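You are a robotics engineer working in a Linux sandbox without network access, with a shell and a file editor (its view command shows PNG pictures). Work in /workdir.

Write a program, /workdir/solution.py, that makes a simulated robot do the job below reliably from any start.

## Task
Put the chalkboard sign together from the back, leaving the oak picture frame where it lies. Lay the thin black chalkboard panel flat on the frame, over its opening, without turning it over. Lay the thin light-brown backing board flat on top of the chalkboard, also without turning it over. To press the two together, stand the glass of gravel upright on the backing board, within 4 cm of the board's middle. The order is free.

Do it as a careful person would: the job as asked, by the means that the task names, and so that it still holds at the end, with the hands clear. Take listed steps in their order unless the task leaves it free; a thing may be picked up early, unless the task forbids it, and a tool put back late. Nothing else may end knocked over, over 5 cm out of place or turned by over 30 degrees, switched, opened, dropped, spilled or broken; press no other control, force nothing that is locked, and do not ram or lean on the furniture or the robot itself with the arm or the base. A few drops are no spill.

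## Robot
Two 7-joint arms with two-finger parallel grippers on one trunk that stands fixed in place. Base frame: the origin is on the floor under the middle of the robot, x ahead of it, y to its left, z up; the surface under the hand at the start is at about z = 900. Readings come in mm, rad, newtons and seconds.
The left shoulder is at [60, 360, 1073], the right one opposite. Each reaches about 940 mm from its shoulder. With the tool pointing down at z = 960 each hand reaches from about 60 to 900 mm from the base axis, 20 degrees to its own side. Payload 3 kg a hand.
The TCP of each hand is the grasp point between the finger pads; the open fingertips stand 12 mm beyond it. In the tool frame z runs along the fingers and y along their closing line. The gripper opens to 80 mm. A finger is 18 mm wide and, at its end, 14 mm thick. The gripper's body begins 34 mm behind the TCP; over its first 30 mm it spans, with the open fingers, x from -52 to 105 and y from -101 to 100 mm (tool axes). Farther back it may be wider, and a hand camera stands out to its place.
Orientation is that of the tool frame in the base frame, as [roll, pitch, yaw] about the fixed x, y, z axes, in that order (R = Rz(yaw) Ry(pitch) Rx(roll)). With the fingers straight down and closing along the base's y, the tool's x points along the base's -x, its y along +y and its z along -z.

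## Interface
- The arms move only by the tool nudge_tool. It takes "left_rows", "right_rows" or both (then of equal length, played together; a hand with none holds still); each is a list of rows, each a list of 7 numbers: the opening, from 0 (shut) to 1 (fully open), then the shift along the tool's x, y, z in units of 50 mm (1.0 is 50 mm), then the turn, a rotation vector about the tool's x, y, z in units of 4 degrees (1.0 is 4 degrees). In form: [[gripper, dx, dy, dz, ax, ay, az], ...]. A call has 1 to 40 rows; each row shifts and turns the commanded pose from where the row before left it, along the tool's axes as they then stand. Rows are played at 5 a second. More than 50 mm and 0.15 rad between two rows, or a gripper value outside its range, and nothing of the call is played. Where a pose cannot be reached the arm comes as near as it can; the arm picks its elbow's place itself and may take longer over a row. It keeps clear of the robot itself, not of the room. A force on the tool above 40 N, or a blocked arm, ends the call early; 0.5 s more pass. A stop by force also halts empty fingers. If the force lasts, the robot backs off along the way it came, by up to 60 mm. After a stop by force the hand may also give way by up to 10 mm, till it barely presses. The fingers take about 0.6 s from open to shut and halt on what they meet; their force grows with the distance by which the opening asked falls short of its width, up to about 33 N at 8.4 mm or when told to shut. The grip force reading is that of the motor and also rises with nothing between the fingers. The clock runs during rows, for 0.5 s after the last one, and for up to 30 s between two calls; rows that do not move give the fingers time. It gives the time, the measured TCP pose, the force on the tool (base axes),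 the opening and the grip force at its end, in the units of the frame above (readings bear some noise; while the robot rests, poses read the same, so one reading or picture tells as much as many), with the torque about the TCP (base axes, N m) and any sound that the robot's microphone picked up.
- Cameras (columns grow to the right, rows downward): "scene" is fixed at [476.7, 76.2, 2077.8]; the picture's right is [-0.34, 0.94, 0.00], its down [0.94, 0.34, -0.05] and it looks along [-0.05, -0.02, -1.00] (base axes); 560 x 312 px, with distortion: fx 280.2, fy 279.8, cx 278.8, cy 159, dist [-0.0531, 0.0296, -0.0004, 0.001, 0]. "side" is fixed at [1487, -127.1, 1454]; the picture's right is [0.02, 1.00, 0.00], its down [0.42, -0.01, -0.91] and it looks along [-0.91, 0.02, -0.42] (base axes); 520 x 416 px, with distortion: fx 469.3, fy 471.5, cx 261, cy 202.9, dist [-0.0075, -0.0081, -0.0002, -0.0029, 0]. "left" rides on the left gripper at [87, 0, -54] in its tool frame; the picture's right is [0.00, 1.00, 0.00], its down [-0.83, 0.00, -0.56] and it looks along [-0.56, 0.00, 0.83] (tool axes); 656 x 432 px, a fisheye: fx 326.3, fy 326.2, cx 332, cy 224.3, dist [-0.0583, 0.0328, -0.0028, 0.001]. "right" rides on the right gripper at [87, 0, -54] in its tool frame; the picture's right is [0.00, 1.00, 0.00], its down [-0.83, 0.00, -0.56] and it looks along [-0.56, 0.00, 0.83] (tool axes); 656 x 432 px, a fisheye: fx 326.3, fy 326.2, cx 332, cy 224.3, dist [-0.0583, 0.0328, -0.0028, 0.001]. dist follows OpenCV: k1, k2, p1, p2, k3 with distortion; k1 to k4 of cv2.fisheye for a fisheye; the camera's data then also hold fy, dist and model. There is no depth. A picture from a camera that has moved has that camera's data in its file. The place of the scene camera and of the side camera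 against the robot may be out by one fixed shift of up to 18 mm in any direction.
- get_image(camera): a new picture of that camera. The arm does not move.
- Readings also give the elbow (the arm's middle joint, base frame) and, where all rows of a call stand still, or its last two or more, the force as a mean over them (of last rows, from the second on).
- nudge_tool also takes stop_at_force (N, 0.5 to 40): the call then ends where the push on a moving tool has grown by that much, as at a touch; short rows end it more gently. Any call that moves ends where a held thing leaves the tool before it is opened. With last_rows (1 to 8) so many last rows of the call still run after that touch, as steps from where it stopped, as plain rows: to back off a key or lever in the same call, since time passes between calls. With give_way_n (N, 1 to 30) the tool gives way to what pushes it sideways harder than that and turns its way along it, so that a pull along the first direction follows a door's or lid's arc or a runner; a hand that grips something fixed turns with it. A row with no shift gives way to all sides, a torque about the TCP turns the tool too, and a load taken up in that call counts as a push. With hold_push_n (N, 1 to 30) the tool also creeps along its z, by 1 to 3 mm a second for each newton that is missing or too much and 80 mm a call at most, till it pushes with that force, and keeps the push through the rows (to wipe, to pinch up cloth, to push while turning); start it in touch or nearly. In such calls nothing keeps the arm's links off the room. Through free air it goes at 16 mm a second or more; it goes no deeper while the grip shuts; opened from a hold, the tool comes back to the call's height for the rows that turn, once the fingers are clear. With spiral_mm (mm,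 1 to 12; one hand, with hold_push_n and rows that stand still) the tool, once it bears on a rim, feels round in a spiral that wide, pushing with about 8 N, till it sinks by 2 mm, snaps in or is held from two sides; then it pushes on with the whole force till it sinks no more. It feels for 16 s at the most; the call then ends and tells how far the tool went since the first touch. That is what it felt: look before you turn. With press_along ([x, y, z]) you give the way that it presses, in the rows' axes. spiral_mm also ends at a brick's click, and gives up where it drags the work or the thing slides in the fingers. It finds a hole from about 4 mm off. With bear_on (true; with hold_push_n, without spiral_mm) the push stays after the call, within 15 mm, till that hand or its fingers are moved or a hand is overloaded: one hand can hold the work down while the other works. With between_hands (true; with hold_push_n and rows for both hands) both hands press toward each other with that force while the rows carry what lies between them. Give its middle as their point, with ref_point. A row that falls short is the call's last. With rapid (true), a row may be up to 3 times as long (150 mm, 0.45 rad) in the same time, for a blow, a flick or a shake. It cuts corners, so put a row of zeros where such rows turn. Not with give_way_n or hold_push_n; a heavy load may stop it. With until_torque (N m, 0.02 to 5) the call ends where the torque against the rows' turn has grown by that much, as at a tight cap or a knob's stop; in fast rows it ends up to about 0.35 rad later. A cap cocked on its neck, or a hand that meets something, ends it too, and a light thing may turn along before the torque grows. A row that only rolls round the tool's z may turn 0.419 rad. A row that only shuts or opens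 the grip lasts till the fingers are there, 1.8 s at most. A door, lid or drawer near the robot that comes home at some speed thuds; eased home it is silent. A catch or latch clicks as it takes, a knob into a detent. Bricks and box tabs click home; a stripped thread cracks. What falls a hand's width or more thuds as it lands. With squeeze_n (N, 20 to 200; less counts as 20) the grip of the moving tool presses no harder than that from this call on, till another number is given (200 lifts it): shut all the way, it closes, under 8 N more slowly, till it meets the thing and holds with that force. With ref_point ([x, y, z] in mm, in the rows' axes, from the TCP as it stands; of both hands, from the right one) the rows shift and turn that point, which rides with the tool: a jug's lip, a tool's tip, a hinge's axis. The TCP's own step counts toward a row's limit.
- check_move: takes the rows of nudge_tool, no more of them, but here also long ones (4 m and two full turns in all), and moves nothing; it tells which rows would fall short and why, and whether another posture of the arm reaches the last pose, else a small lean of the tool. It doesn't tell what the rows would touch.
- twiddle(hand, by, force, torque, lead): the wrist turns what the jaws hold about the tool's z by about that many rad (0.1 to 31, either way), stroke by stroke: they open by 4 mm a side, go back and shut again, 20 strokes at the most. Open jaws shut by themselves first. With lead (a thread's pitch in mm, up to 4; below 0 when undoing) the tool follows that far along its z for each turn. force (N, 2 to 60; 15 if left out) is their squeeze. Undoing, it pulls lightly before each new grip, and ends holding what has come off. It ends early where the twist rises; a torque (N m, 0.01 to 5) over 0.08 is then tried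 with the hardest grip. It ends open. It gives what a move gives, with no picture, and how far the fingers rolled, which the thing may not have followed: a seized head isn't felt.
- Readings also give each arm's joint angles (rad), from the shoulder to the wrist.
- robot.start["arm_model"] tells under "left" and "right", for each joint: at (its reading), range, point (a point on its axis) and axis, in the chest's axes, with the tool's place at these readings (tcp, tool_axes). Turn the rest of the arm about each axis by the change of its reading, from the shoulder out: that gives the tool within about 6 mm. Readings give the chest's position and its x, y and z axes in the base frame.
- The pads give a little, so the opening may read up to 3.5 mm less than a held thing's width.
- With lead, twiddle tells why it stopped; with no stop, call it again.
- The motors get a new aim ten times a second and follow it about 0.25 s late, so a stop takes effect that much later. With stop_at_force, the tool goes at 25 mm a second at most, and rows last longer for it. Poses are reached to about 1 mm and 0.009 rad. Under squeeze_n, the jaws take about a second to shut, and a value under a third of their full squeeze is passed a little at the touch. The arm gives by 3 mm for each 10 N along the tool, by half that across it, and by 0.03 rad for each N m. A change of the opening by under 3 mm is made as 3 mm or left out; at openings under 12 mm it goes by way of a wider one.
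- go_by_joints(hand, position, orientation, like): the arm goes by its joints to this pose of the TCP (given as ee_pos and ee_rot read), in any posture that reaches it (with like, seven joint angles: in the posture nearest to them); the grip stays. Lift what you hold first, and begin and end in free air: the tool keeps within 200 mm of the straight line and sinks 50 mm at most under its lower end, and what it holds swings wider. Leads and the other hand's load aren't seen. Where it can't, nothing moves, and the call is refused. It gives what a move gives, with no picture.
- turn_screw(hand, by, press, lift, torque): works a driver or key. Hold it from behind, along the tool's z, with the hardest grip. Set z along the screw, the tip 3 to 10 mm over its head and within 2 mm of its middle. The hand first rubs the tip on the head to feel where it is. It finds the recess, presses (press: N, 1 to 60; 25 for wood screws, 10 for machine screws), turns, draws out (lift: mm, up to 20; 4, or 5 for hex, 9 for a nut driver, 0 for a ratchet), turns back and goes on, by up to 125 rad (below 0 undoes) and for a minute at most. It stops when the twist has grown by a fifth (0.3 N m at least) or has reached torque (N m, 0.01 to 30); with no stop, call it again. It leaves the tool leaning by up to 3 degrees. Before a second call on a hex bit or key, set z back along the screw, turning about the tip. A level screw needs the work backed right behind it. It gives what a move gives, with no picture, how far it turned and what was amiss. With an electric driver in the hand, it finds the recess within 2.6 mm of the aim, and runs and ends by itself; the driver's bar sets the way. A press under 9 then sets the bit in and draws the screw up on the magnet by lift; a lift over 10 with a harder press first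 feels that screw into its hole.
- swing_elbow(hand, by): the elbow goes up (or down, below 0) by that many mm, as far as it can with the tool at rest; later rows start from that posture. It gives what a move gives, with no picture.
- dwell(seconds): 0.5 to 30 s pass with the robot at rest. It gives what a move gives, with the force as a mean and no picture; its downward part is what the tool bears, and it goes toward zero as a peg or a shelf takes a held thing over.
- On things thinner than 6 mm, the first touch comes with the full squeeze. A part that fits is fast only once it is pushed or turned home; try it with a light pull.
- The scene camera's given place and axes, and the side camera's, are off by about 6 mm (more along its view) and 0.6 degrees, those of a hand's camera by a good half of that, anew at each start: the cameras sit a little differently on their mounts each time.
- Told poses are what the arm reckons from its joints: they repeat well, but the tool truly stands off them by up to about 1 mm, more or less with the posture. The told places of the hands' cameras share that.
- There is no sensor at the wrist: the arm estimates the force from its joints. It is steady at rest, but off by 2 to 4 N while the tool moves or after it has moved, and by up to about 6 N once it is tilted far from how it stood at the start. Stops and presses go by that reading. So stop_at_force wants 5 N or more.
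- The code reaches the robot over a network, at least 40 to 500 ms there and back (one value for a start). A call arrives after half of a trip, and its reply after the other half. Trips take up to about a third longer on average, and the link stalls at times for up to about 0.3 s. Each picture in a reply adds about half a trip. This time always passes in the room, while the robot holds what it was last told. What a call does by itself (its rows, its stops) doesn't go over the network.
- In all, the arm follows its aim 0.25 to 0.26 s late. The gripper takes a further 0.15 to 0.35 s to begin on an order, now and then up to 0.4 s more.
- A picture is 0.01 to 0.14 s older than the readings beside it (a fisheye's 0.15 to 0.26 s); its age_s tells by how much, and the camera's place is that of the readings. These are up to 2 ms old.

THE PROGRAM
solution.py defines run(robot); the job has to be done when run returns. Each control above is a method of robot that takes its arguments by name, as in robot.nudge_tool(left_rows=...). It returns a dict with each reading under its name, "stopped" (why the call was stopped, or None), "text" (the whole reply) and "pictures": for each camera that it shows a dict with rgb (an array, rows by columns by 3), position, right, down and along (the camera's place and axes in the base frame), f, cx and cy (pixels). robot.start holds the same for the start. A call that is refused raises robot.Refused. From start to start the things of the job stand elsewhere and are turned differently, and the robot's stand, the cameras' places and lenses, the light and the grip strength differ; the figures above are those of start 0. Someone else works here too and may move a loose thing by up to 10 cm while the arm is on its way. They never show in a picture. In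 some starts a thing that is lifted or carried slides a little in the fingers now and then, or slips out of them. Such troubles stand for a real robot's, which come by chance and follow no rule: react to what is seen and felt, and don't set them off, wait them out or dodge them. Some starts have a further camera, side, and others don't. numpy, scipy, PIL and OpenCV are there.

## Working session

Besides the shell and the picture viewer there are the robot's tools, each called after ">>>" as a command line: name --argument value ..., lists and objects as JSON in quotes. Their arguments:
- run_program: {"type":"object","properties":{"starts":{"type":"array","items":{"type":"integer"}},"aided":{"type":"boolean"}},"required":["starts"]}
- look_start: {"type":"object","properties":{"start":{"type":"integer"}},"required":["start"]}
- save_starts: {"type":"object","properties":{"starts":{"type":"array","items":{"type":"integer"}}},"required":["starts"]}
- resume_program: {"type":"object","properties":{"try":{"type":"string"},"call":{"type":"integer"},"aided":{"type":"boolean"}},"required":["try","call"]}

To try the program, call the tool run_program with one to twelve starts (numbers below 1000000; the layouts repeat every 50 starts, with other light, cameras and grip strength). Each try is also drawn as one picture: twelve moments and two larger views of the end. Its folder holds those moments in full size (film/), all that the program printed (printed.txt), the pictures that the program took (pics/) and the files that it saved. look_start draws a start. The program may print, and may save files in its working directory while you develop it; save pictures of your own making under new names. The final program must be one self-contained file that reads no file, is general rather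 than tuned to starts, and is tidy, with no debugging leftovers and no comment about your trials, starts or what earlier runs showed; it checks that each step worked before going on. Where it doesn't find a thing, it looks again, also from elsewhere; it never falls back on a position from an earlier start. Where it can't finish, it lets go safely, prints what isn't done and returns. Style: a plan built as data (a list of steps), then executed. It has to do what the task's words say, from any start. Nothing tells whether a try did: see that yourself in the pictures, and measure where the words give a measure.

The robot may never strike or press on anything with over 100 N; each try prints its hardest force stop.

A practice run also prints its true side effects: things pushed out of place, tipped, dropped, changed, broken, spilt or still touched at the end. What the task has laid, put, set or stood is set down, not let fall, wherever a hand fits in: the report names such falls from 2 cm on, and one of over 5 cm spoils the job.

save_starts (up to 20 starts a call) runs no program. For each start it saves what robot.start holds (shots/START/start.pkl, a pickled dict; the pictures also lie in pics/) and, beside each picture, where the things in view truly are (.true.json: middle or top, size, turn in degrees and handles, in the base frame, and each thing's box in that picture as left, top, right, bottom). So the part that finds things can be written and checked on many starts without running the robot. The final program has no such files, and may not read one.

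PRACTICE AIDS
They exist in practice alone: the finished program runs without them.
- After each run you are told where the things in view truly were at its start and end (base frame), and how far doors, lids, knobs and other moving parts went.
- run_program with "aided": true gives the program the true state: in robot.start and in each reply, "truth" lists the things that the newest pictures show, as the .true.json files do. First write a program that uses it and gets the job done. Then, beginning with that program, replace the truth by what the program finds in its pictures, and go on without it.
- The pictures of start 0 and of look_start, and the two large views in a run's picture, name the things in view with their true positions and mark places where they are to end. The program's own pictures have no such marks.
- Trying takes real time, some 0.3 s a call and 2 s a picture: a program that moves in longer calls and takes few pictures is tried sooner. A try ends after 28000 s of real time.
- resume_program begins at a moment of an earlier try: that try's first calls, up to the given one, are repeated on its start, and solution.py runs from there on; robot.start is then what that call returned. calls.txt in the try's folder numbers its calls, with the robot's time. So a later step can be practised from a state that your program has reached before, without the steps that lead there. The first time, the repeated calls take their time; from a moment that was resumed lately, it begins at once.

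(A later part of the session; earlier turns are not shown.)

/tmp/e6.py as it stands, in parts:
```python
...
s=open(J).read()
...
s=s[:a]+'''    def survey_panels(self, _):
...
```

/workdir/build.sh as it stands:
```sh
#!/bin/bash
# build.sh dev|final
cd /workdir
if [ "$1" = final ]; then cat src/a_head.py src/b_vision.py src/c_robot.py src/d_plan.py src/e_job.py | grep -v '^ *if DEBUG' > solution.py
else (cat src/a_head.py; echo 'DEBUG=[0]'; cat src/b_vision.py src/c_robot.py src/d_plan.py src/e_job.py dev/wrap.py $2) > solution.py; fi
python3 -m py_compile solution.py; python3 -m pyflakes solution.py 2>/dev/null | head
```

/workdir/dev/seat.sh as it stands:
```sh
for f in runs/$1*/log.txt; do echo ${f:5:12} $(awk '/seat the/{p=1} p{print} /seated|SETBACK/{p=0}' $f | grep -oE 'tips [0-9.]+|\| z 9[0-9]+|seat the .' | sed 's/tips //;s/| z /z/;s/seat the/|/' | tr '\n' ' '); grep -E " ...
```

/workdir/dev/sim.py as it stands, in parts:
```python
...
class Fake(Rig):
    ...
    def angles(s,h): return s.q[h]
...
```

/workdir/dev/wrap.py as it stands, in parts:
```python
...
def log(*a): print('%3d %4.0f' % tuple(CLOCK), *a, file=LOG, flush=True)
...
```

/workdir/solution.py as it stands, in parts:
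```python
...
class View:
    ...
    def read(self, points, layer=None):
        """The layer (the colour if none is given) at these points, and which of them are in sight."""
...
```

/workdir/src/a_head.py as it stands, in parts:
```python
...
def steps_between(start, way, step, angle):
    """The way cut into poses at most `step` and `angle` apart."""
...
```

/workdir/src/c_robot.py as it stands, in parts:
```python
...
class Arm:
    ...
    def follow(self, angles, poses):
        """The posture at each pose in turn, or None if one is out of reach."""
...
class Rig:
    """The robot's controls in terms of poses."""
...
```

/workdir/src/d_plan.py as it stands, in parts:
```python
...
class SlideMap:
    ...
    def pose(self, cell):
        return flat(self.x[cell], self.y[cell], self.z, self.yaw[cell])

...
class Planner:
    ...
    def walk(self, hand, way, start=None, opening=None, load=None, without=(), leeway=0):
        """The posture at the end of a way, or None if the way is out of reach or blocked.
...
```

```bash
cd /workdir; ./build.sh final; grep -n "DEBUG\|log(" solution.py | grep -v "np.log"; awk 'length>120' solution.py; wc solution.py; sed -n '/def wiggle/,/# ---- the glass/p' solution.py; sed -n '/def search_rebate/,/def locate_rebate/p' solution.py; sed -n 345,447p src/d_plan.py; python3 - <<'E'
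import ast,re
src=open('/workdir/solution.py').read(); t=ast.parse(src)
names=set()
for n in ast.walk(t):
    if isinstance(n,(ast.FunctionDef,ast.ClassDef)): names.add(n.name)
for n in t.body:
    if isinstance(n,ast.Assign):
        for x in ast.walk(n.targets[0]):
            if isinstance(x,ast.Name): names.add(x.id)
    if isinstance(n,(ast.Import,ast.ImportFrom)):
        for a in n.names: names.add(a.asname or a.name)
print([k for k in names if len(re.findall(r'\b'+k+r'\b',src))<2])
E
```

```text
 1741  9873 84196 solution.py
    def wiggle(self, hand, panel, size=1.5, aside=0, push=LIGHT_PUSH):
        """Nudges the panel over the rebate and round about there, and tells at which height the fingertips end."""
        frame = self.planner.frame
        goal = flat(*frame.p[:2], panel.p[2], panel.yaw + wrap(frame.yaw - panel.yaw, np.pi))
        end = self.set_fingertips_on(hand, panel.shifted((aside, 0, 0)), goal.shifted((aside, 0, 0)))
        return self.rub(hand, [end.shifted((size * x, size * y, 0)) for x, y in WIGGLE], 2, push)

    def seat_panel(self, name):
        """The hand that measured the rebate wiggles the panel till it is felt to be down and seen to lie square.

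        A panel that stays up on the rim is pressed off its middle: one side tips in and the wall squares it.
        """
        hand, top = OTHER[self.hands[name]], np.inf
        self.park(self.hands[name])
        for attempt, allowed in enumerate((0, 2.5, 3, 3.5, 4, 6, 12)):
            panel, frame = self.search_panel(name, self.frame_views(hand)), self.planner.frame
            if not self.on_frame(name):
                raise Setback(f'the {name} lies on the table')
            down = top < RESTING_Z[name] + 1.2 + 0.2 * attempt
            if down and mismatch(panel, frame) < allowed:
                self.finished.add(name)
                return self.park(hand)
            if attempt and not down:
                self.wiggle(hand, panel, size=2.5, aside=70 * (-1) ** attempt, push=DRAG_PUSH)
                panel = frame.raised_to(panel.p[2])
            top = self.wiggle(hand, panel)
        raise Setback(f'the {name} does not settle in the rebate')

    # ---- the glass
    def search_rebate(self, hand):
        """The frame's pose, measured by the chalkboard that lies in it, or else by its opening.

        Shadows and glare can mislead, so the opening has to agree with the frame's outline or with another view.
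        """
        earlier = []
        for view in self.frame_views(hand):
            outline = best_of([fit_frame(view, self.planner.frame), find_frame(view)])
            if not outline:
                continue
            if 'chalkboard' in self.finished:
                board = fit_panel(view, 'chalkboard', outline.pose.raised_to(RESTING_Z['chalkboard']), reach=14)
                if not board:
                    self.finished.remove('chalkboard')
                    raise Setback('the chalkboard is not seen in the frame')
                if len(board.edge) > TWO_SIDES:
                    askew = np.clip(wrap(board.pose.yaw - outline.pose.yaw, np.pi), -REBATE_PLAY, REBATE_PLAY)
                    return board.pose @ flat(0, 0, 0, -askew)
                continue
            opening = fit_opening(view, outline.pose)
            if opening and len(opening.edge) > TWO_SIDES:
                if any(mismatch(opening.pose, other.pose) < 3 for other in (outline, *earlier)):
                    return opening.pose
                earlier.append(opening)
        raise Setback('the frame was not found')

    def locate_rebate(self, hand):
            which = slides.ends[(..., *path[-1])].argmin()
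            self.solids[name], kept = Block(slides.pose(path[-1]), PANEL_HALF, 4), self.solids[name]
            sound = len(path) > 1 and self.pickup(hand, name, slides.pose(path[-1]), edges[which])
            self.solids[name] = kept
            if sound:
                return path
            slides.strike_out(which, path[-1])
        return None

    def turning(self, hand, name, panel, edges, slides):
        """The way to a pinch on the panel and the panel's poses as that pinch takes it along its path, or None."""
        cell = slides.nearest(panel)
        near = np.linalg.norm(slides.pose(cell).p - panel.p) < 8
        path = self.sound_path(hand, name, edges, slides, cell) if near else None
        if not path:
            return None
        choices = []
        for edge, room in slides.pinches:
            least = np.minimum.accumulate([room[cell] for cell in path])
            count = (least >= 0).sum()
            if count > 1:
                choices.append((count + min(least[count - 1], 10) / 20, count, edge))
        for _, count, edge in sorted(choices, key=lambda choice: -choice[0])[:12]:
            slide = [slides.pose(cell) for cell in path[1:count]]
            grips = [edge.grip(hand, pose) for pose in (panel, *slide)]
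            way, posture = self.approach(hand, name, grips[0])
            onward = [*grips, grips[-1].backed(STAND_OFF)]
            if way and self.walk(hand, onward, posture, PINCH_OPENING, without=(name,)) is not None:
                return way, edge, slide
        return None

    def dragging(self, name, panel, slides):
        """Where to drag the panel to: a roomy place from which pinches can take it on even if the drag falls short."""
        spin = np.degrees(np.abs(wrap(slides.yaw - panel.yaw)))
        shift = np.hypot(slides.x - panel.p[0], slides.y - panel.p[1])
        worst = maximum_filter(np.minimum(slides.to_go, 100), (3, 3, 5), mode='nearest')
        cost = worst + 0.4 * spin + shift / 16 + 25 * ramp(slides.gap, 30, 0) + 0.3 * np.abs(slides.x - self.edge - 50)
        cost[(spin > 10) | (shift + 3 * spin < 12) | (slides.to_go >= slides.BARRED)] = np.inf
        for slack, index in product((1, 8, 30), np.argsort(cost, None)[:min(np.isfinite(cost).sum(), 400)]):
            goal = slides.pose(np.unravel_index(index, cost.shape))
            if self.slides_clear(name, panel, goal, slack):
                return goal
        return None

    def rubbing(self, hand, panel, goal, opening):
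        """The way to above a place to press on the panel, and the hand's pose after a drag toward the goal."""
        shift, spin = goal.p - panel.p, wrap(goal.yaw - panel.yaw)
        places = (0,) if self.over_frame(panel.p) else (35, 10, -15, -40, -70)
        for inward, swing, pitch in product(places, (0, 35, -35), (115, 100, 75)):
            R = pointing(SIDE[hand] * rad(swing) - spin, rad(pitch))
            start = Pose(at_height(panel.p + (inward, 0, 0), panel.p[2] + 15), R)
            share = min(1, (start.p[0] - self.edge - 28) / max(-shift[0], 1))
            if share < 0.3:
                continue
            end = start.turned(start.p, UP, 2 * spin).shifted(share * shift)
            way, posture = self.route(hand, start.shifted(UP * 50), opening)
            if way and self.walk(hand, [start, end, end.shifted(UP * 50)], posture) is not None:
                return way, end
        return None

    # ---- the glass

    def glass_grips(self, hand):
        """Grips round the glass just under its rim, the steep and straight ones first."""
        straight = bearing(self.glass - mirrored(hand, *SHOULDER))
        options = product((80, 65, 55, 45, 37, 28), (0, 20, -20, 40, -40, 65, -65), (0, np.pi))
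        for pitch, swing, roll in sorted(options, key=lambda o: -o[0] + 0.3 * abs(o[1]) + 8 * o[2]):
            short = (90 - pitch) / 7
            depth = min(22, (31 - (GLASS_RADIUS + 1 - short) * np.cos(rad(pitch))) / np.sin(rad(pitch)))
            direction = heading(straight + rad(swing))
            point = self.glass + UP * (GLASS_HEIGHT - max(depth, 10)) - short * direction
            yield Pose(point, pointing(bearing(direction), rad(pitch)) @ turn(UP, roll)), direction

    def glass_way(self, hand, grip, foot, start):
        """The gripped glass's poses: lifted, low beside the frame, then over it to just above `foot`."""
        hold = flat(*self.glass, 0).inverse() @ grip
        load = carried_balls(hold, GLASS_POINTS)
        straight = wrap(bearing(foot - mirrored(hand, *SHOULDER)) - bearing(grip.R[:, 2]))
        line = self.glass + np.linspace(0, 1, 60)[:, None] * at_height(foot - self.glass, 0)
        last_low = line[max(0, np.argmax(self.solids['frame'].distance(line) < GLASS_RADIUS + 25) - 1)]
        for swing, stop, rise in product((0, straight / 2, straight), (last_low, self.glass), (0, 15, 55)):
            low, high = GLASS_LIFT * UP, foot[2] + GLASS_LIFT + rise
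            way = [flat(*self.glass + low, 0), flat(*stop + low, 0), flat(*stop[:2], high, 0),
                   flat(*foot[:2], high, swing), flat(*foot + low, swing)]
            posture = self.walk(hand, [pose @ hold for pose in way], start, None, load, ('glass',))
            leaving = (way[-1] @ hold).backed(90)
            if posture is not None and self.walk(hand, [leaving], posture, without=('glass',)) is not None:
                return way
        return None

    def glass_pickup(self, hand, foot):
        """The way to above the glass, the place short of it to which the hand sinks, the grip and the glass's way."""
        for grip, direction in self.glass_grips(hand):
            if np.linalg.norm(grip.backed(WRIST).p - mirrored(hand, *SHOULDER)) > 810:
                continue
            before = grip.shifted(-28 * direction)
            over_rim = max(45, 70 - grip.R[2] @ CAMERA_PLACE)
            way, posture = self.route(hand, before.raised_to(self.glass[2] + GLASS_HEIGHT + over_rim))
            posture = self.walk(hand, [before, grip], posture, 1, without=('glass',)) if way else None
            onward = posture is not None and self.glass_way(hand, grip, foot, posture)
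            if onward:
                return way, before, grip, onward
        return None
['run', '__matmul__']
```

```bash
cd /workdir; cp solution.py final_v2.py; grep -c DEBUG solution.py
```

```text
0
```

>>> run_program --starts '[40,41,42,43,44,45,46,47,48,49]'

```text
start 40: the program ran to its end; ended at 390 s after 196 calls; force stops 0; side effects: none; picture: runs/040_start40/film.png
truly, at the start (base frame, mm): chalkboard panel middle [436.0, 359.0, 901.0], turned 95.0 degrees; oak picture frame middle [480.0, 0.0, 921.0], turned 0.0 degrees; backing board middle [420.0, -400.0, 901.0], turned 180.0 degrees; glass of gravel middle [650.0, -263.0, 950.0], turned 74.0 degrees; cotton rag middle [617.0, -472.0, 907.0], its own corners [[573.0, -385.0, 907.0], [582.0, -588.0, 909.0], [694.0, -560.0, 901.0], [643.0, -358.0, 901.0]], 44% lying open; cordless glue gun middle [743.0, 292.0, 1025.0], turned -14.0 degrees; glue gun trigger middle [721.0, 298.0, 1038.0], slid to -0.0 (shut 0.0, open 14.0); battery pack middle [696.0, 304.0, 923.0], turned -14.0 degrees; lettering sheet middle [805.0, -462.0, 900.0], its own corners [[669.0, -350.0, 900.0], [662.0, -565.0, 900.0], [941.0, -575.0, 900.0], [948.0, -359.0, 900.0]], 100% lying open; chalk marker middle [639.0, -670.0, 908.0], turned 2.0 degrees; masking tape middle [550.0, -695.0, 912.0], turned -70.0 degrees
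truly, at the end (base frame, mm): chalkboard panel middle [479.0, 1.0, 938.0], turned 0.0 degrees; oak picture frame middle [480.0, 0.0, 921.0], turned 0.0 degrees; backing board middle [480.0, 0.0, 940.0], turned 180.0 degrees; glass of gravel middle [481.0, 1.0, 991.0], turned 75.0 degrees; cordless glue gun middle [743.0, 292.0, 1025.0], turned -14.0 degrees; glue gun trigger middle [721.0, 298.0, 1038.0], slid to -0.0 (shut 0.0, open 14.0); battery pack middle [696.0, 304.0, 923.0], turned -14.0 degrees
truly, parts that move: glue gun trigger slides from 0 (shut) to 14 (open) mm: -0 at the start, -0 to -0 on the way, -0 at the end; glue gun switch slides from 0 (shut) to 11 (open) mm: 11 at the start, 11 to 11 on the way, 11 at the end; staple gun lever turns from 0 (shut) to 25 (open) degrees: -0 at the start, -0 to -0 on the way, -0 at the end
The sign is put together and the glass stands on it.

start 41: the program ran to its end; ended at 438 s after 231 calls; force stops 0; side effects: none; picture: runs/040_start41/film.png
truly, at the start (base frame, mm): chalkboard panel middle [470.0, 460.0, 901.0], turned 0.0 degrees; oak picture frame middle [530.0, 50.0, 921.0], turned 0.0 degrees; backing board middle [466.0, -367.0, 901.0], turned 4.0 degrees; glass of gravel middle [838.0, -22.0, 950.0], turned 167.0 degrees; cordless glue gun middle [793.0, 342.0, 1025.0], turned -14.0 degrees; glue gun trigger middle [771.0, 348.0, 1038.0], slid to -0.0 (shut 0.0, open 14.0); cotton rag middle [667.0, -422.0, 907.0], its own corners [[623.0, -335.0, 907.0], [632.0, -538.0, 909.0], [744.0, -510.0, 901.0], [693.0, -308.0, 901.0]], 44% lying open; battery pack middle [746.0, 354.0, 923.0], turned -14.0 degrees; masking tape middle [600.0, -645.0, 912.0], turned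 -70.0 degrees; chalk marker middle [689.0, -620.0, 908.0], turned 2.0 degrees; lettering sheet middle [855.0, -412.0, 900.0], its own corners [[719.0, -300.0, 900.0], [712.0, -515.0, 900.0], [991.0, -525.0, 900.0], [998.0, -309.0, 900.0]], 100% lying open
truly, at the end (base frame, mm): chalkboard panel middle [531.0, 51.0, 938.0], turned 0.0 degrees; oak picture frame middle [530.0, 50.0, 921.0], turned 0.0 degrees; backing board middle [531.0, 51.0, 940.0], turned 0.0 degrees; glass of gravel middle [530.0, 52.0, 991.0], turned 168.0 degrees; cordless glue gun middle [793.0, 342.0, 1025.0], turned -14.0 degrees; glue gun trigger middle [771.0, 348.0, 1038.0], slid to -0.0 (shut 0.0, open 14.0)
truly, parts that move: glue gun trigger slides from 0 (shut) to 14 (open) mm: -0 at the start, -0 to -0 on the way, -0 at the end; glue gun switch slides from 0 (shut) to 11 (open) mm: 11 at the start, 11 to 11 on the way, 11 at the end; staple gun lever turns from 0 (shut) to 25 (open) degrees: -0 at the start, -0 to -0 on the way, -0 at the end
Could not slide the chalkboard to the table's edge: the chalkboard is not seen where it was
The sign is put together and the glass stands on it.

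start 42: the program ran to its end; ended at 366 s after 204 calls; force stops 0; side effects: none; picture: runs/040_start42/film.png
truly, at the start (base frame, mm): chalkboard panel middle [420.0, 410.0, 901.0], turned 0.0 degrees; oak picture frame middle [439.0, -15.0, 921.0], turned 4.0 degrees; backing board middle [420.0, -400.0, 901.0], turned -180.0 degrees; glass of gravel middle [700.0, -215.0, 950.0], turned -162.0 degrees; cordless glue gun middle [743.0, 293.0, 1025.0], turned -14.0 degrees; glue gun trigger middle [721.0, 298.0, 1038.0], slid to -0.0 (shut 0.0, open 14.0); cotton rag middle [617.0, -472.0, 907.0], its own corners [[573.0, -385.0, 907.0], [582.0, -588.0, 909.0], [694.0, -560.0, 901.0], [643.0, -358.0, 901.0]], 44% lying open; battery pack middle [696.0, 304.0, 923.0], turned -14.0 degrees; chalk marker middle [639.0, -670.0, 908.0], turned 2.0 degrees; lettering sheet middle [805.0, -462.0, 900.0], its own corners [[669.0, -349.0, 900.0], [662.0, -565.0, 900.0], [941.0, -574.0, 900.0], [948.0, -359.0, 900.0]], 100% lying open; masking tape middle [550.0, -695.0, 912.0], turned -70.0 degrees; pencil middle [665.0, -685.0, 904.0], turned 86.0 degrees; marker cap middle [643.0, -723.0, 909.0], turned 2.0 degrees; silk dahlia middle [744.0, -690.0, 921.0], turned -70.0 degrees; berry sprig middle [392.0, -751.0, 912.0], turned -20.0 degrees
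truly, at the end (base frame, mm): chalkboard panel middle [439.0, -14.0, 938.0], turned 4.0 degrees; oak picture frame middle [439.0, -15.0, 921.0], turned 4.0 degrees; backing board middle [440.0, -15.0, 940.0], turned -176.0 degrees; glass of gravel middle [439.0, -15.0, 991.0], turned -162.0 degrees; cordless glue gun middle [743.0, 293.0, 1025.0], turned -14.0 degrees; glue gun trigger middle [721.0, 298.0, 1038.0], slid to -0.0 (shut 0.0, open 14.0); battery pack middle [696.0, 304.0, 923.0], turned -14.0 degrees
truly, parts that move: glue gun trigger slides from 0 (shut) to 14 (open) mm: -0 at the start, -0 to -0 on the way, -0 at the end; glue gun switch slides from 0 (shut) to 11 (open) mm: 11 at the start, 11 to 11 on the way, 11 at the end; staple gun lever turns from 0 (shut) to 25 (open) degrees: -0 at the start, -0 to -0 on the way, -0 at the end
Could not slide the chalkboard to the table's edge: the chalkboard is not seen where it was
The sign is put together and the glass stands on it.

start 43: the program ran to its end; ended at 393 s after 192 calls; force stops 0; side effects: none; picture: runs/040_start43/film.png
truly, at the start (base frame, mm): chalkboard panel middle [370.0, 360.0, 901.0], turned 0.0 degrees; oak picture frame middle [479.0, -11.0, 921.0], turned 92.0 degrees; backing board middle [370.0, -450.0, 901.0], turned 180.0 degrees; glass of gravel middle [750.0, -290.0, 950.0], turned -10.0 degrees; cotton rag middle [567.0, -522.0, 907.0], its own corners [[523.0, -435.0, 907.0], [532.0, -638.0, 909.0], [644.0, -610.0, 901.0], [593.0, -408.0, 901.0]], 44% lying open; cordless glue gun middle [693.0, 242.0, 1025.0], turned -14.0 degrees; glue gun switch middle [654.0, 279.0, 1088.0], slid to 11.0 (shut 0.0, open 11.0); glue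 gun trigger middle [671.0, 248.0, 1038.0], slid to -0.0 (shut 0.0, open 14.0); masking tape middle [500.0, -745.0, 912.0], turned -70.0 degrees; chalk marker middle [589.0, -720.0, 908.0], turned 2.0 degrees; lettering sheet middle [755.0, -512.0, 900.0], its own corners [[619.0, -400.0, 900.0], [612.0, -615.0, 900.0], [891.0, -625.0, 900.0], [898.0, -409.0, 900.0]], 100% lying open; battery pack middle [646.0, 254.0, 923.0], turned -14.0 degrees; pencil middle [615.0, -736.0, 904.0], turned 86.0 degrees; marker cap middle [592.0, -773.0, 909.0], turned 2.0 degrees; berry sprig middle [342.0, -801.0, 912.0], turned -20.0 degrees; silk dahlia middle [694.0, -741.0, 921.0], turned -70.0 degrees
truly, at the end (base frame, mm): chalkboard panel middle [479.0, -11.0, 938.0], turned -88.0 degrees; oak picture frame middle [479.0, -11.0, 921.0], turned 92.0 degrees; backing board middle [479.0, -11.0, 940.0], turned -88.0 degrees; glass of gravel middle [481.0, -11.0, 991.0], turned -10.0 degrees; glue gun switch middle [654.0, 279.0, 1088.0], slid to 11.0 (shut 0.0, open 11.0); cordless glue gun middle [693.0, 242.0, 1025.0], turned -14.0 degrees; glue gun trigger middle [671.0, 248.0, 1038.0], slid to -0.0 (shut 0.0, open 14.0); battery pack middle [646.0, 254.0, 923.0], turned -14.0 degrees
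truly, parts that move: glue gun switch slides from 0 (shut) to 11 (open) mm: 11 at the start, 11 to 11 on the way, 11 at the end; glue gun trigger slides from 0 (shut) to 14 (open) mm: -0 at the start, -0 to -0 on the way, -0 at the end; staple gun lever turns from 0 (shut) to 25 (open) degrees: -0 at the start, -0 to -0 on the way, -0 at the end
The sign is put together and the glass stands on it.

start 44: the program ran to its end; ended at 395 s after 206 calls; force stops 0; side effects: none; picture: runs/040_start44/film.png
truly, at the start (base frame, mm): chalkboard panel middle [370.0, 410.0, 901.0], turned 0.0 degrees; oak picture frame middle [417.0, 1.0, 921.0], turned 179.0 degrees; backing board middle [370.0, -400.0, 901.0], turned -180.0 degrees; glass of gravel middle [855.0, -142.0, 950.0], turned -177.0 degrees; cotton rag middle [567.0, -472.0, 907.0], its own corners [[523.0, -385.0, 907.0], [532.0, -588.0, 909.0], [644.0, -560.0, 901.0], [593.0, -358.0, 901.0]], 44% lying open; chalk marker middle [589.0, -670.0, 908.0], turned 2.0 degrees; lettering sheet middle [755.0, -462.0, 900.0], its own corners [[619.0, -349.0, 900.0], [612.0, -565.0, 900.0], [891.0, -574.0, 900.0], [898.0, -359.0, 900.0]], 100% lying open; masking tape middle [500.0, -695.0, 912.0], turned -70.0 degrees; pencil middle [615.0, -685.0, 904.0], turned 86.0 degrees; marker cap middle [593.0, -723.0, 909.0], turned 2.0 degrees; silk dahlia middle [694.0, -690.0, 921.0], turned -70.0 degrees; berry sprig middle [342.0, -751.0, 912.0], turned -20.0 degrees; cordless glue gun middle [693.0, 293.0, 1025.0], turned -14.0 degrees; staple gun lever middle [882.0, -346.0, 911.0], turned to -0.0 degrees (shut 0.0, open 25.0); glue gun trigger middle [671.0, 298.0, 1038.0], slid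 to -0.0 (shut 0.0, open 14.0); glue gun switch middle [654.0, 329.0, 1088.0], slid to 11.0 (shut 0.0, open 11.0)
truly, at the end (base frame, mm): chalkboard panel middle [418.0, 1.0, 938.0], turned -1.0 degrees; oak picture frame middle [417.0, 1.0, 921.0], turned 179.0 degrees; backing board middle [419.0, 0.0, 940.0], turned 179.0 degrees; glass of gravel middle [419.0, 2.0, 991.0], turned -176.0 degrees; glue gun switch middle [654.0, 329.0, 1088.0], slid to 11.0 (shut 0.0, open 11.0); cordless glue gun middle [693.0, 293.0, 1025.0], turned -14.0 degrees; glue gun trigger middle [671.0, 298.0, 1038.0], slid to -0.0 (shut 0.0, open 14.0); battery pack middle [646.0, 304.0, 923.0], turned -14.0 degrees
truly, parts that move: staple gun lever turns from 0 (shut) to 25 (open) degrees: -0 at the start, -0 to -0 on the way, -0 at the end; glue gun trigger slides from 0 (shut) to 14 (open) mm: -0 at the start, -0 to -0 on the way, -0 at the end; glue gun switch slides from 0 (shut) to 11 (open) mm: 11 at the start, 11 to 11 on the way, 11 at the end
The sign is put together and the glass stands on it.

start 45: the program ran to its end; ended at 360 s after 209 calls; force stops 0; side effects: none; picture: runs/040_start45/film.png
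truly, at the start (base frame, mm): chalkboard panel middle [370.0, 360.0, 901.0], turned 0.0 degrees; oak picture frame middle [430.0, -50.0, 921.0], turned 0.0 degrees; backing board middle [360.0, -443.0, 901.0], turned 0.0 degrees; glass of gravel middle [695.0, -24.0, 950.0], turned 17.0 degrees; cordless glue gun middle [693.0, 243.0, 1025.0], turned -14.0 degrees; glue gun trigger middle [671.0, 248.0, 1038.0], slid to -0.0 (shut 0.0, open 14.0); battery pack middle [646.0, 254.0, 923.0], turned -14.0 degrees; cotton rag middle [567.0, -522.0, 907.0], its own corners [[523.0, -435.0, 907.0], [532.0, -638.0, 909.0], [644.0, -610.0, 901.0], [593.0, -408.0, 901.0]], 44% lying open; small foam pumpkin middle [730.0, 472.0, 921.0], turned -90.0 degrees
truly, at the end (base frame, mm): chalkboard panel middle [430.0, -50.0, 938.0], turned 0.0 degrees; oak picture frame middle [430.0, -50.0, 921.0], turned 0.0 degrees; backing board middle [431.0, -50.0, 940.0], turned 0.0 degrees; glass of gravel middle [433.0, -48.0, 991.0], turned 17.0 degrees; cordless glue gun middle [693.0, 243.0, 1025.0], turned -14.0 degrees; glue gun trigger middle [671.0, 248.0, 1038.0], slid to -0.0 (shut 0.0, open 14.0); battery pack middle [646.0, 254.0, 923.0], turned -14.0 degrees
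truly, parts that move: glue gun trigger slides from 0 (shut) to 14 (open) mm: -0 at the start, -0 to -0 on the way, -0 at the end; glue gun switch slides from 0 (shut) to 11 (open) mm: 11 at the start, 11 to 11 on the way, 11 at the end; staple gun lever turns from 0 (shut) to 25 (open) degrees: -0 at the start, -0 to -0 on the way, -0 at the end
Could not bring the glass to the frame: a move was stopped: stopped in row 3 (right hand): the held thing left the tool; the commanded pose is now the measured one
The sign is put together and the glass stands on it.

start 46: the program ran to its end; ended at 482 s after 227 calls; force stops 0; side effects: none; picture: runs/040_start46/film.png
truly, at the start (base frame, mm): chalkboard panel middle [420.0, 410.0, 901.0], turned 0.0 degrees; oak picture frame middle [431.0, -6.0, 921.0], turned 178.0 degrees; backing board middle [420.0, -400.0, 901.0], turned -180.0 degrees; glass of gravel middle [893.0, 91.0, 950.0], turned -51.0 degrees; cordless glue gun middle [743.0, 293.0, 1025.0], turned -14.0 degrees; glue gun trigger middle [721.0, 298.0, 1038.0], slid to -0.0 (shut 0.0, open 14.0); battery pack middle [696.0, 304.0, 923.0], turned -14.0 degrees; cotton rag middle [617.0, -472.0, 907.0], its own corners [[573.0, -385.0, 907.0], [582.0, -588.0, 909.0], [694.0, -560.0, 901.0], [643.0, -358.0, 901.0]], 44% lying open; lettering sheet middle [805.0, -462.0, 900.0], its own corners [[669.0, -349.0, 900.0], [662.0, -565.0, 900.0], [941.0, -574.0, 900.0], [948.0, -359.0, 900.0]], 100% lying open; small foam pumpkin middle [780.0, 522.0, 921.0], turned -90.0 degrees; chalk marker middle [639.0, -670.0, 908.0], turned 2.0 degrees
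truly, at the end (base frame, mm): chalkboard panel middle [432.0, -5.0, 938.0], turned -2.0 degrees; oak picture frame middle [431.0, -6.0, 921.0], turned 178.0 degrees; backing board middle [432.0, -6.0, 940.0], turned 178.0 degrees; glass of gravel middle [432.0, -5.0, 991.0], turned -51.0 degrees; cordless glue gun middle [743.0, 293.0, 1025.0], turned -14.0 degrees; glue gun trigger middle [721.0, 298.0, 1038.0], slid to -0.0 (shut 0.0, open 14.0); battery pack middle [696.0, 304.0, 923.0], turned -14.0 degrees
truly, parts that move: glue gun trigger slides from 0 (shut) to 14 (open) mm: -0 at the start, -0 to -0 on the way, -0 at the end; glue gun switch slides from 0 (shut) to 11 (open) mm: 11 at the start, 11 to 11 on the way, 11 at the end; staple gun lever turns from 0 (shut) to 25 (open) degrees: -0 at the start, -0 to -0 on the way, -0 at the end
Could not slide the chalkboard to the table's edge: the chalkboard is not seen where it was
The sign is put together and the glass stands on it.

start 47: the program ran to its end; ended at 374 s after 201 calls; force stops 0; side effects: none; picture: runs/040_start47/film.png
truly, at the start (base frame, mm): chalkboard panel middle [370.0, 410.0, 901.0], turned 0.0 degrees; oak picture frame middle [547.0, 6.0, 921.0], turned -1.0 degrees; backing board middle [370.0, -400.0, 901.0], turned 180.0 degrees; glass of gravel middle [784.0, 79.0, 950.0], turned 84.0 degrees; cordless glue gun middle [693.0, 292.0, 1025.0], turned -14.0 degrees; glue gun trigger middle [671.0, 298.0, 1038.0], slid to -0.0 (shut 0.0, open 14.0); battery pack middle [646.0, 304.0, 923.0], turned -14.0 degrees; cotton rag middle [567.0, -472.0, 907.0], its own corners [[523.0, -385.0, 907.0], [532.0, -588.0, 909.0], [644.0, -560.0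, 901.0], [593.0, -358.0, 901.0]], 44% lying open; small foam pumpkin middle [730.0, 522.0, 921.0], turned -90.0 degrees; lettering sheet middle [755.0, -462.0, 900.0], its own corners [[619.0, -350.0, 900.0], [612.0, -565.0, 900.0], [891.0, -575.0, 900.0], [898.0, -359.0, 900.0]], 100% lying open
truly, at the end (base frame, mm): chalkboard panel middle [548.0, 7.0, 938.0], turned -1.0 degrees; oak picture frame middle [547.0, 6.0, 921.0], turned -1.0 degrees; backing board middle [549.0, 7.0, 940.0], turned 179.0 degrees; glass of gravel middle [549.0, 7.0, 991.0], turned 84.0 degrees; cordless glue gun middle [693.0, 292.0, 1025.0], turned -14.0 degrees; glue gun trigger middle [671.0, 298.0, 1038.0], slid to -0.0 (shut 0.0, open 14.0); battery pack middle [646.0, 304.0, 923.0], turned -14.0 degrees
truly, parts that move: glue gun trigger slides from 0 (shut) to 14 (open) mm: -0 at the start, -0 to -0 on the way, -0 at the end; glue gun switch slides from 0 (shut) to 11 (open) mm: 11 at the start, 11 to 11 on the way, 11 at the end; staple gun lever turns from 0 (shut) to 25 (open) degrees: -0 at the start, -0 to -0 on the way, -0 at the end
Could not slide the chalkboard to the table's edge: the chalkboard is not seen where it was
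The sign is put together and the glass stands on it.

start 48: the program ran to its end; ended at 518 s after 233 calls; force stops 0; side effects: none; picture: runs/040_start48/film.png
truly, at the start (base frame, mm): chalkboard panel middle [370.0, 360.0, 901.0], turned 0.0 degrees; oak picture frame middle [471.0, -27.0, 921.0], turned -95.0 degrees; backing board middle [370.0, -450.0, 901.0], turned -180.0 degrees; glass of gravel middle [711.0, -296.0, 950.0], turned -50.0 degrees; cotton rag middle [567.0, -522.0, 907.0], its own corners [[523.0, -435.0, 907.0], [532.0, -638.0, 909.0], [644.0, -610.0, 901.0], [593.0, -408.0, 901.0]], 44% lying open; cordless glue gun middle [693.0, 243.0, 1025.0], turned -14.0 degrees; glue gun switch middle [654.0, 279.0, 1088.0], slid to 11.0 (shut 0.0, open 11.0); glue gun trigger middle [671.0, 248.0, 1038.0], slid to -0.0 (shut 0.0, open 14.0); lettering sheet middle [755.0, -512.0, 900.0], its own corners [[619.0, -399.0, 900.0], [612.0, -615.0, 900.0], [891.0, -624.0, 900.0], [898.0, -409.0, 900.0]], 100% lying open; battery pack middle [646.0, 254.0, 923.0], turned -14.0 degrees; chalk marker middle [589.0, -720.0, 908.0], turned 2.0 degrees; masking tape middle [500.0, -745.0, 912.0], turned -70.0 degrees; pencil middle [615.0, -735.0, 904.0], turned 86.0 degrees; marker cap middle [593.0, -773.0, 909.0], turned 2.0 degrees; silk dahlia middle [694.0, -740.0, 921.0], turned -70.0 degrees
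truly, at the end (base frame, mm): chalkboard panel middle [472.0, -26.0, 938.0], turned -95.0 degrees; oak picture frame middle [471.0, -27.0, 921.0], turned -95.0 degrees; backing board middle [473.0, -27.0, 940.0], turned -95.0 degrees; glass of gravel middle [477.0, -25.0, 991.0], turned -49.0 degrees; glue gun switch middle [654.0, 279.0, 1088.0], slid to 11.0 (shut 0.0, open 11.0); cordless glue gun middle [693.0, 243.0, 1025.0], turned -14.0 degrees; glue gun trigger middle [671.0, 248.0, 1038.0], slid to -0.0 (shut 0.0, open 14.0); battery pack middle [646.0, 254.0, 923.0], turned -14.0 degrees
truly, parts that move: glue gun switch slides from 0 (shut) to 11 (open) mm: 11 at the start, 11 to 11 on the way, 11 at the end; glue gun trigger slides from 0 (shut) to 14 (open) mm: -0 at the start, -0 to -0 on the way, -0 at the end; staple gun lever turns from 0 (shut) to 25 (open) degrees: -0 at the start, -0 to -0 on the way, -0 at the end
Could not lay the chalkboard on the frame: the frame is not seen where it was
The sign is put together and the glass stands on it.

start 49: the program ran to its end; ended at 355 s after 194 calls; force stops 0; side effects: none; picture: runs/040_start49/film.png
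truly, at the start (base frame, mm): chalkboard panel middle [370.0, 360.0, 901.0], turned 0.0 degrees; oak picture frame middle [430.0, -50.0, 921.0], turned 0.0 degrees; backing board middle [370.0, -450.0, 901.0], turned -180.0 degrees; glass of gravel middle [755.0, -169.0, 950.0], turned -148.0 degrees; cotton rag middle [567.0, -522.0, 907.0], its own corners [[523.0, -435.0, 907.0], [532.0, -638.0, 909.0], [644.0, -610.0, 901.0], [593.0, -408.0, 901.0]], 44% lying open; cordless glue gun middle [693.0, 243.0, 1025.0], turned -14.0 degrees; glue gun trigger middle [671.0, 248.0, 1038.0], slid to -0.0 (shut 0.0, open 14.0); battery pack middle [646.0, 254.0, 923.0], turned -14.0 degrees
truly, at the end (base frame, mm): chalkboard panel middle [430.0, -49.0, 938.0], turned 0.0 degrees; oak picture frame middle [430.0, -50.0, 921.0], turned 0.0 degrees; backing board middle [431.0, -51.0, 940.0], turned 180.0 degrees; glass of gravel middle [431.0, -48.0, 991.0], turned -148.0 degrees; cordless glue gun middle [693.0, 243.0, 1025.0], turned -14.0 degrees; glue gun trigger middle [671.0, 248.0, 1038.0], slid to -0.0 (shut 0.0, open 14.0); battery pack middle [646.0, 254.0, 923.0], turned -14.0 degrees
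truly, parts that move: glue gun trigger slides from 0 (shut) to 14 (open) mm: -0 at the start, -0 to -0 on the way, -0 at the end; glue gun switch slides from 0 (shut) to 11 (open) mm: 11 at the start, 11 to 11 on the way, 11 at the end; staple gun lever turns from 0 (shut) to 25 (open) degrees: -0 at the start, -0 to -0 on the way, -0 at the end
Could not pick up the chalkboard: the left hand fell short of its aim
The sign is put together and the glass stands on it.
```

View /workdir/runs/040_start45/film.png

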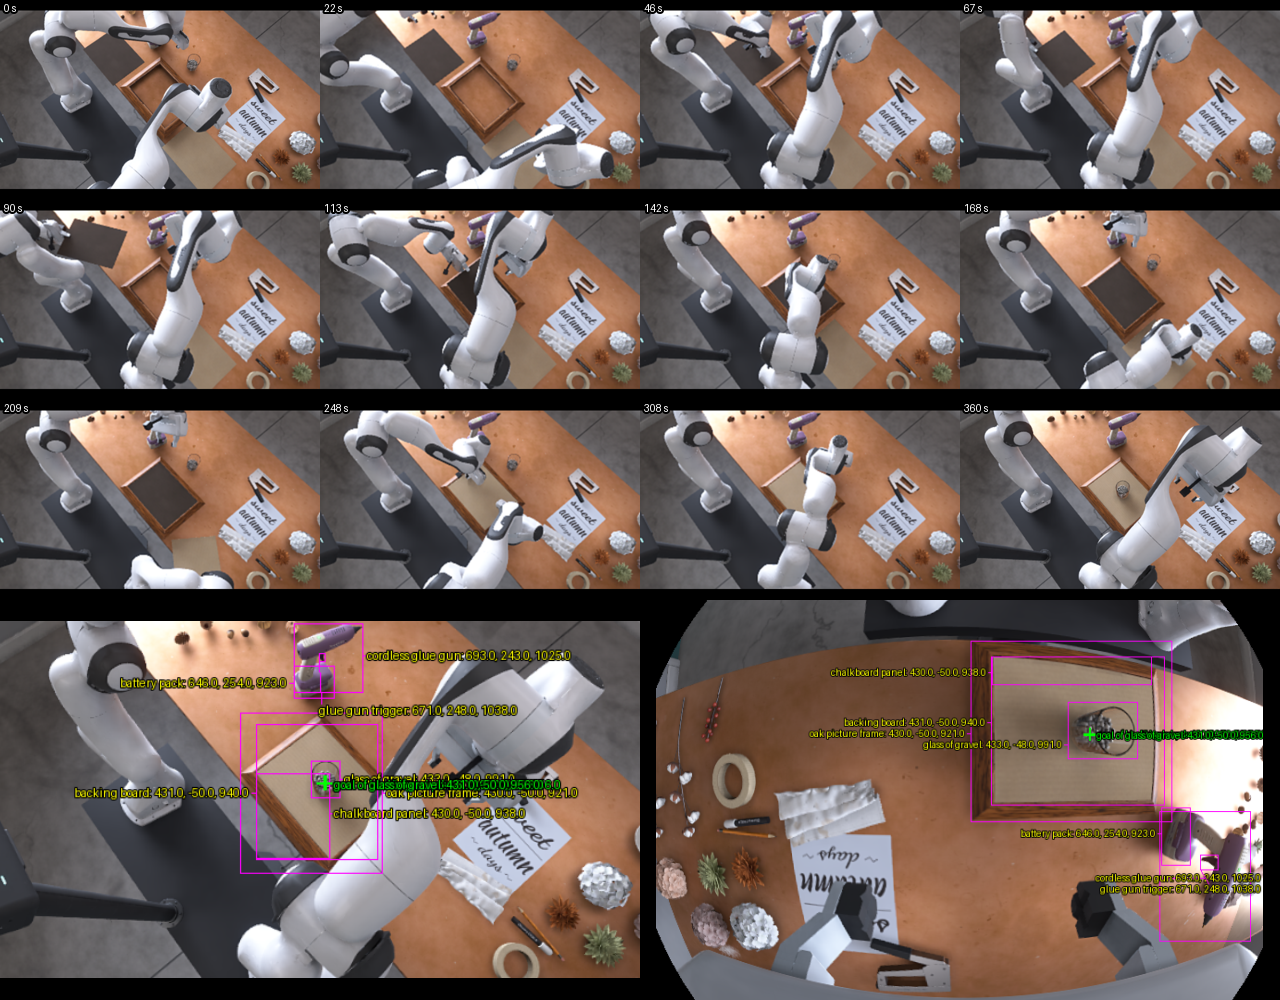

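```bash
cd /workdir; cat runs/040_start45/printed.txt; tail -48 runs/040_start45/calls.txt | tr '\n' ';'; echo; ls runs/040_start45/pics | grep png | tail -12 | tr '\n' ' '; echo; sed -n 55,85p runs/040_start49/calls.txt | tr '\n' ';'; echo;  ls runs/040_start48/pics | grep png | tr '\n' ' '; sed -n 66,110p runs/040_start48/calls.txt | tr '\n' ';'
```

```text
Could not bring the glass to the frame: a move was stopped: stopped in row 3 (right hand): the held thing left the tool; the commanded pose is now the measured one
The sign is put together and the glass stands on it.
162 291.2 s get_image;163 294.2 s nudge_tool;164 296.2 s nudge_tool;165 297.2 s dwell;166 297.3 s get_image;167 299.4 s nudge_tool;168 300.4 s dwell;169 300.5 s get_image;170 303.9 s nudge_tool;171 305.8 s nudge_tool;172 307.8 s nudge_tool;173 309.8 s dwell;174 310.9 s dwell;175 310.9 s get_image;176 312.4 s nudge_tool;177 314.4 s dwell;178 316.6 s nudge_tool;179 318.0 s nudge_tool;180 320.9 s nudge_tool;181 322.8 s nudge_tool;182 323.9 s dwell;183 323.9 s get_image;184 326.0 s nudge_tool;185 327.1 s dwell;186 327.1 s get_image;187 330.6 s nudge_tool;188 332.7 s nudge_tool;189 334.7 s nudge_tool;190 336.7 s dwell;191 337.8 s dwell;192 337.8 s get_image;193 339.2 s nudge_tool;194 340.2 s dwell;195 340.3 s get_image;196 341.7 s nudge_tool;197 342.7 s dwell;198 342.8 s get_image;199 343.9 s nudge_tool;200 347.1 s nudge_tool;201 347.9 s nudge_tool;202 348.6 s nudge_tool;203 351.8 s nudge_tool;204 353.4 s nudge_tool;205 354.7 s nudge_tool;206 356.5 s nudge_tool;207 357.6 s dwell;208 357.6 s get_image;209 360.0 s nudge_tool;
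179_left.png 187_left.png 196_left.png 200_right.png 203_right.png 210_right.png 218_right.png 222_right.png 228_right.png 231_right.png 234_right.png 245_right.png 
55 98.5 s dwell;56 98.6 s get_image;57 101.6 s nudge_tool;58 107.2 s nudge_tool;59 108.3 s dwell;60 108.4 s get_image;61 111.0 s nudge_tool;62 113.6 s nudge_tool;63 115.7 s dwell;64 117.1 s nudge_tool;65 119.3 s nudge_tool;66 121.4 s dwell;67 122.5 s dwell;68 122.5 s get_image;69 124.3 s nudge_tool;70 125.4 s dwell;71 125.5 s get_image;72 126.7 s nudge_tool;73 128.1 s nudge_tool;74 130.1 s nudge_tool;75 133.1 s nudge_tool;76 134.9 s nudge_tool;77 136.0 s dwell;78 136.1 s get_image;79 137.5 s nudge_tool;80 138.7 s nudge_tool;81 142.8 s nudge_tool;82 145.4 s nudge_tool;83 149.0 s nudge_tool;84 150.7 s nudge_tool;85 154.3 s nudge_tool;
000_left.png 000_right.png 000_scene.png 000_side.png 003_left.png 006_right.png 010_left.png 014_left.png 018_right.png 022_right.png 026_left.png 028_right.png 033_right.png 037_left.png 044_right.png 051_left.png 055_right.png 067_right.png 079_right.png 089_right.png 093_right.png 097_right.png 105_right.png 126_left.png 131_right.png 140_right.png 144_right.png 147_right.png 156_right.png 172_right.png 180_right.png 184_right.png 190_left.png 195_right.png 199_left.png 207_left.png 212_left.png 219_left.png 235_left.png 243_left.png 247_right.png 250_right.png 257_right.png 260_right.png 263_right.png 274_right.png 66 148.8 s dwell;67 150.3 s dwell;68 150.7 s get_image;69 152.3 s swing_elbow;70 154.2 s nudge_tool;71 155.5 s dwell;72 155.9 s get_image;73 157.7 s nudge_tool;74 159.1 s dwell;75 159.4 s get_image;76 161.2 s nudge_tool;77 163.3 s nudge_tool;78 166.6 s nudge_tool;79 170.2 s nudge_tool;80 172.5 s nudge_tool;81 173.9 s dwell;82 174.3 s get_image;83 177.0 s dwell;84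 178.1 s nudge_tool;85 180.7 s nudge_tool;86 185.9 s nudge_tool;87 190.1 s nudge_tool;88 193.0 s nudge_tool;89 194.0 s nudge_tool;90 197.3 s nudge_tool;91 198.9 s nudge_tool;92 201.0 s nudge_tool;93 203.4 s nudge_tool;94 205.7 s nudge_tool;95 211.5 s nudge_tool;96 215.9 s go_by_joints;97 217.8 s nudge_tool;98 219.2 s dwell;99 219.5 s get_image;100 222.8 s nudge_tool;101 234.6 s nudge_tool;102 236.0 s dwell;103 236.4 s get_image;104 239.6 s nudge_tool;105 241.9 s nudge_tool;106 244.3 s dwell;107 246.0 s nudge_tool;108 248.4 s nudge_tool;109 250.8 s dwell;110 252.2 s dwell;
```

View /workdir/runs/040_start48/pics/105_right.png

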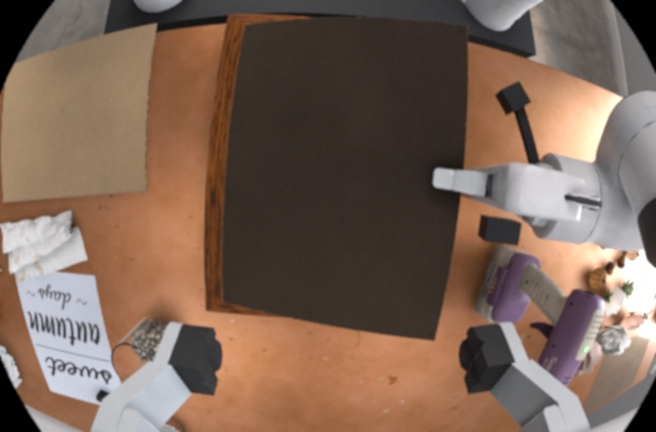

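```bash
cd /workdir; sed -n 28,56p runs/040_start49/calls.txt | tr '\n' ';'; echo; grep -l "frame is not seen where" runs/0[1-4]*/printed.txt; grep -l "fell short" runs/0[2-4]*/printed.txt; ls runs/040_start49/film
```

```text
28 41.0 s dwell;29 41.1 s get_image;30 44.0 s nudge_tool;31 47.1 s nudge_tool;32 50.7 s nudge_tool;33 51.8 s dwell;34 51.8 s get_image;35 55.3 s nudge_tool;36 56.7 s nudge_tool;37 59.4 s nudge_tool;38 60.5 s dwell;39 60.6 s get_image;40 66.8 s nudge_tool;41 67.9 s dwell;42 67.9 s get_image;43 70.8 s nudge_tool;44 72.6 s nudge_tool;45 74.7 s dwell;46 79.3 s nudge_tool;47 81.5 s nudge_tool;48 82.9 s nudge_tool;49 84.6 s nudge_tool;50 86.2 s nudge_tool;51 87.6 s nudge_tool;52 89.8 s nudge_tool;53 96.2 s nudge_tool;54 97.4 s nudge_tool;55 98.5 s dwell;56 98.6 s get_image;
runs/040_start48/printed.txt
runs/037_start135/printed.txt
runs/040_start49/printed.txt
00_0s.png
01_21s.png
02_47s.png
03_67s.png
04_90s.png
05_107s.png
06_135s.png
07_160s.png
08_200s.png
09_243s.png
10_306s.png
11_355s.png
```

```bash
cd /workdir; cat >> dev/wrap.py <<'E'
_move_all = Rig.move_all
def move_all(s, ways, *a, **k):
    q = {h: s.angles(h) for h in ways}; p = {h: s.pose(h) for h in ways}
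    try: return _move_all(s, ways, *a, **k)
    except Setback as e:
        if 'short' in str(e):
            for h, w in ways.items():
                pred = s.arms[h].follow(q[h], steps_between(p[h], w, 30, .14))
                log('SHORT', h, 'from', p[h].p, np.round(q[h], 2).tolist(), 'via', [x.p.round().tolist() for x in w], 'at', s.pose(h).p, np.round(s.angles(h), 2).tolist(), 'pred', pred and np.round(pred[-1], 2).tolist(), s.reply['text'][:400].replace('\n', ' | '))
        raise
Rig.move_all = move_all
E
sed -i 's/SETBACK|BY JOINTS|stopped/SETBACK|BY JOINTS|stopped|SHORT/; s/cut -c1-150/cut -c1-700/' dev/seat.sh; ./build.sh dev
```

```text
(no output)
```

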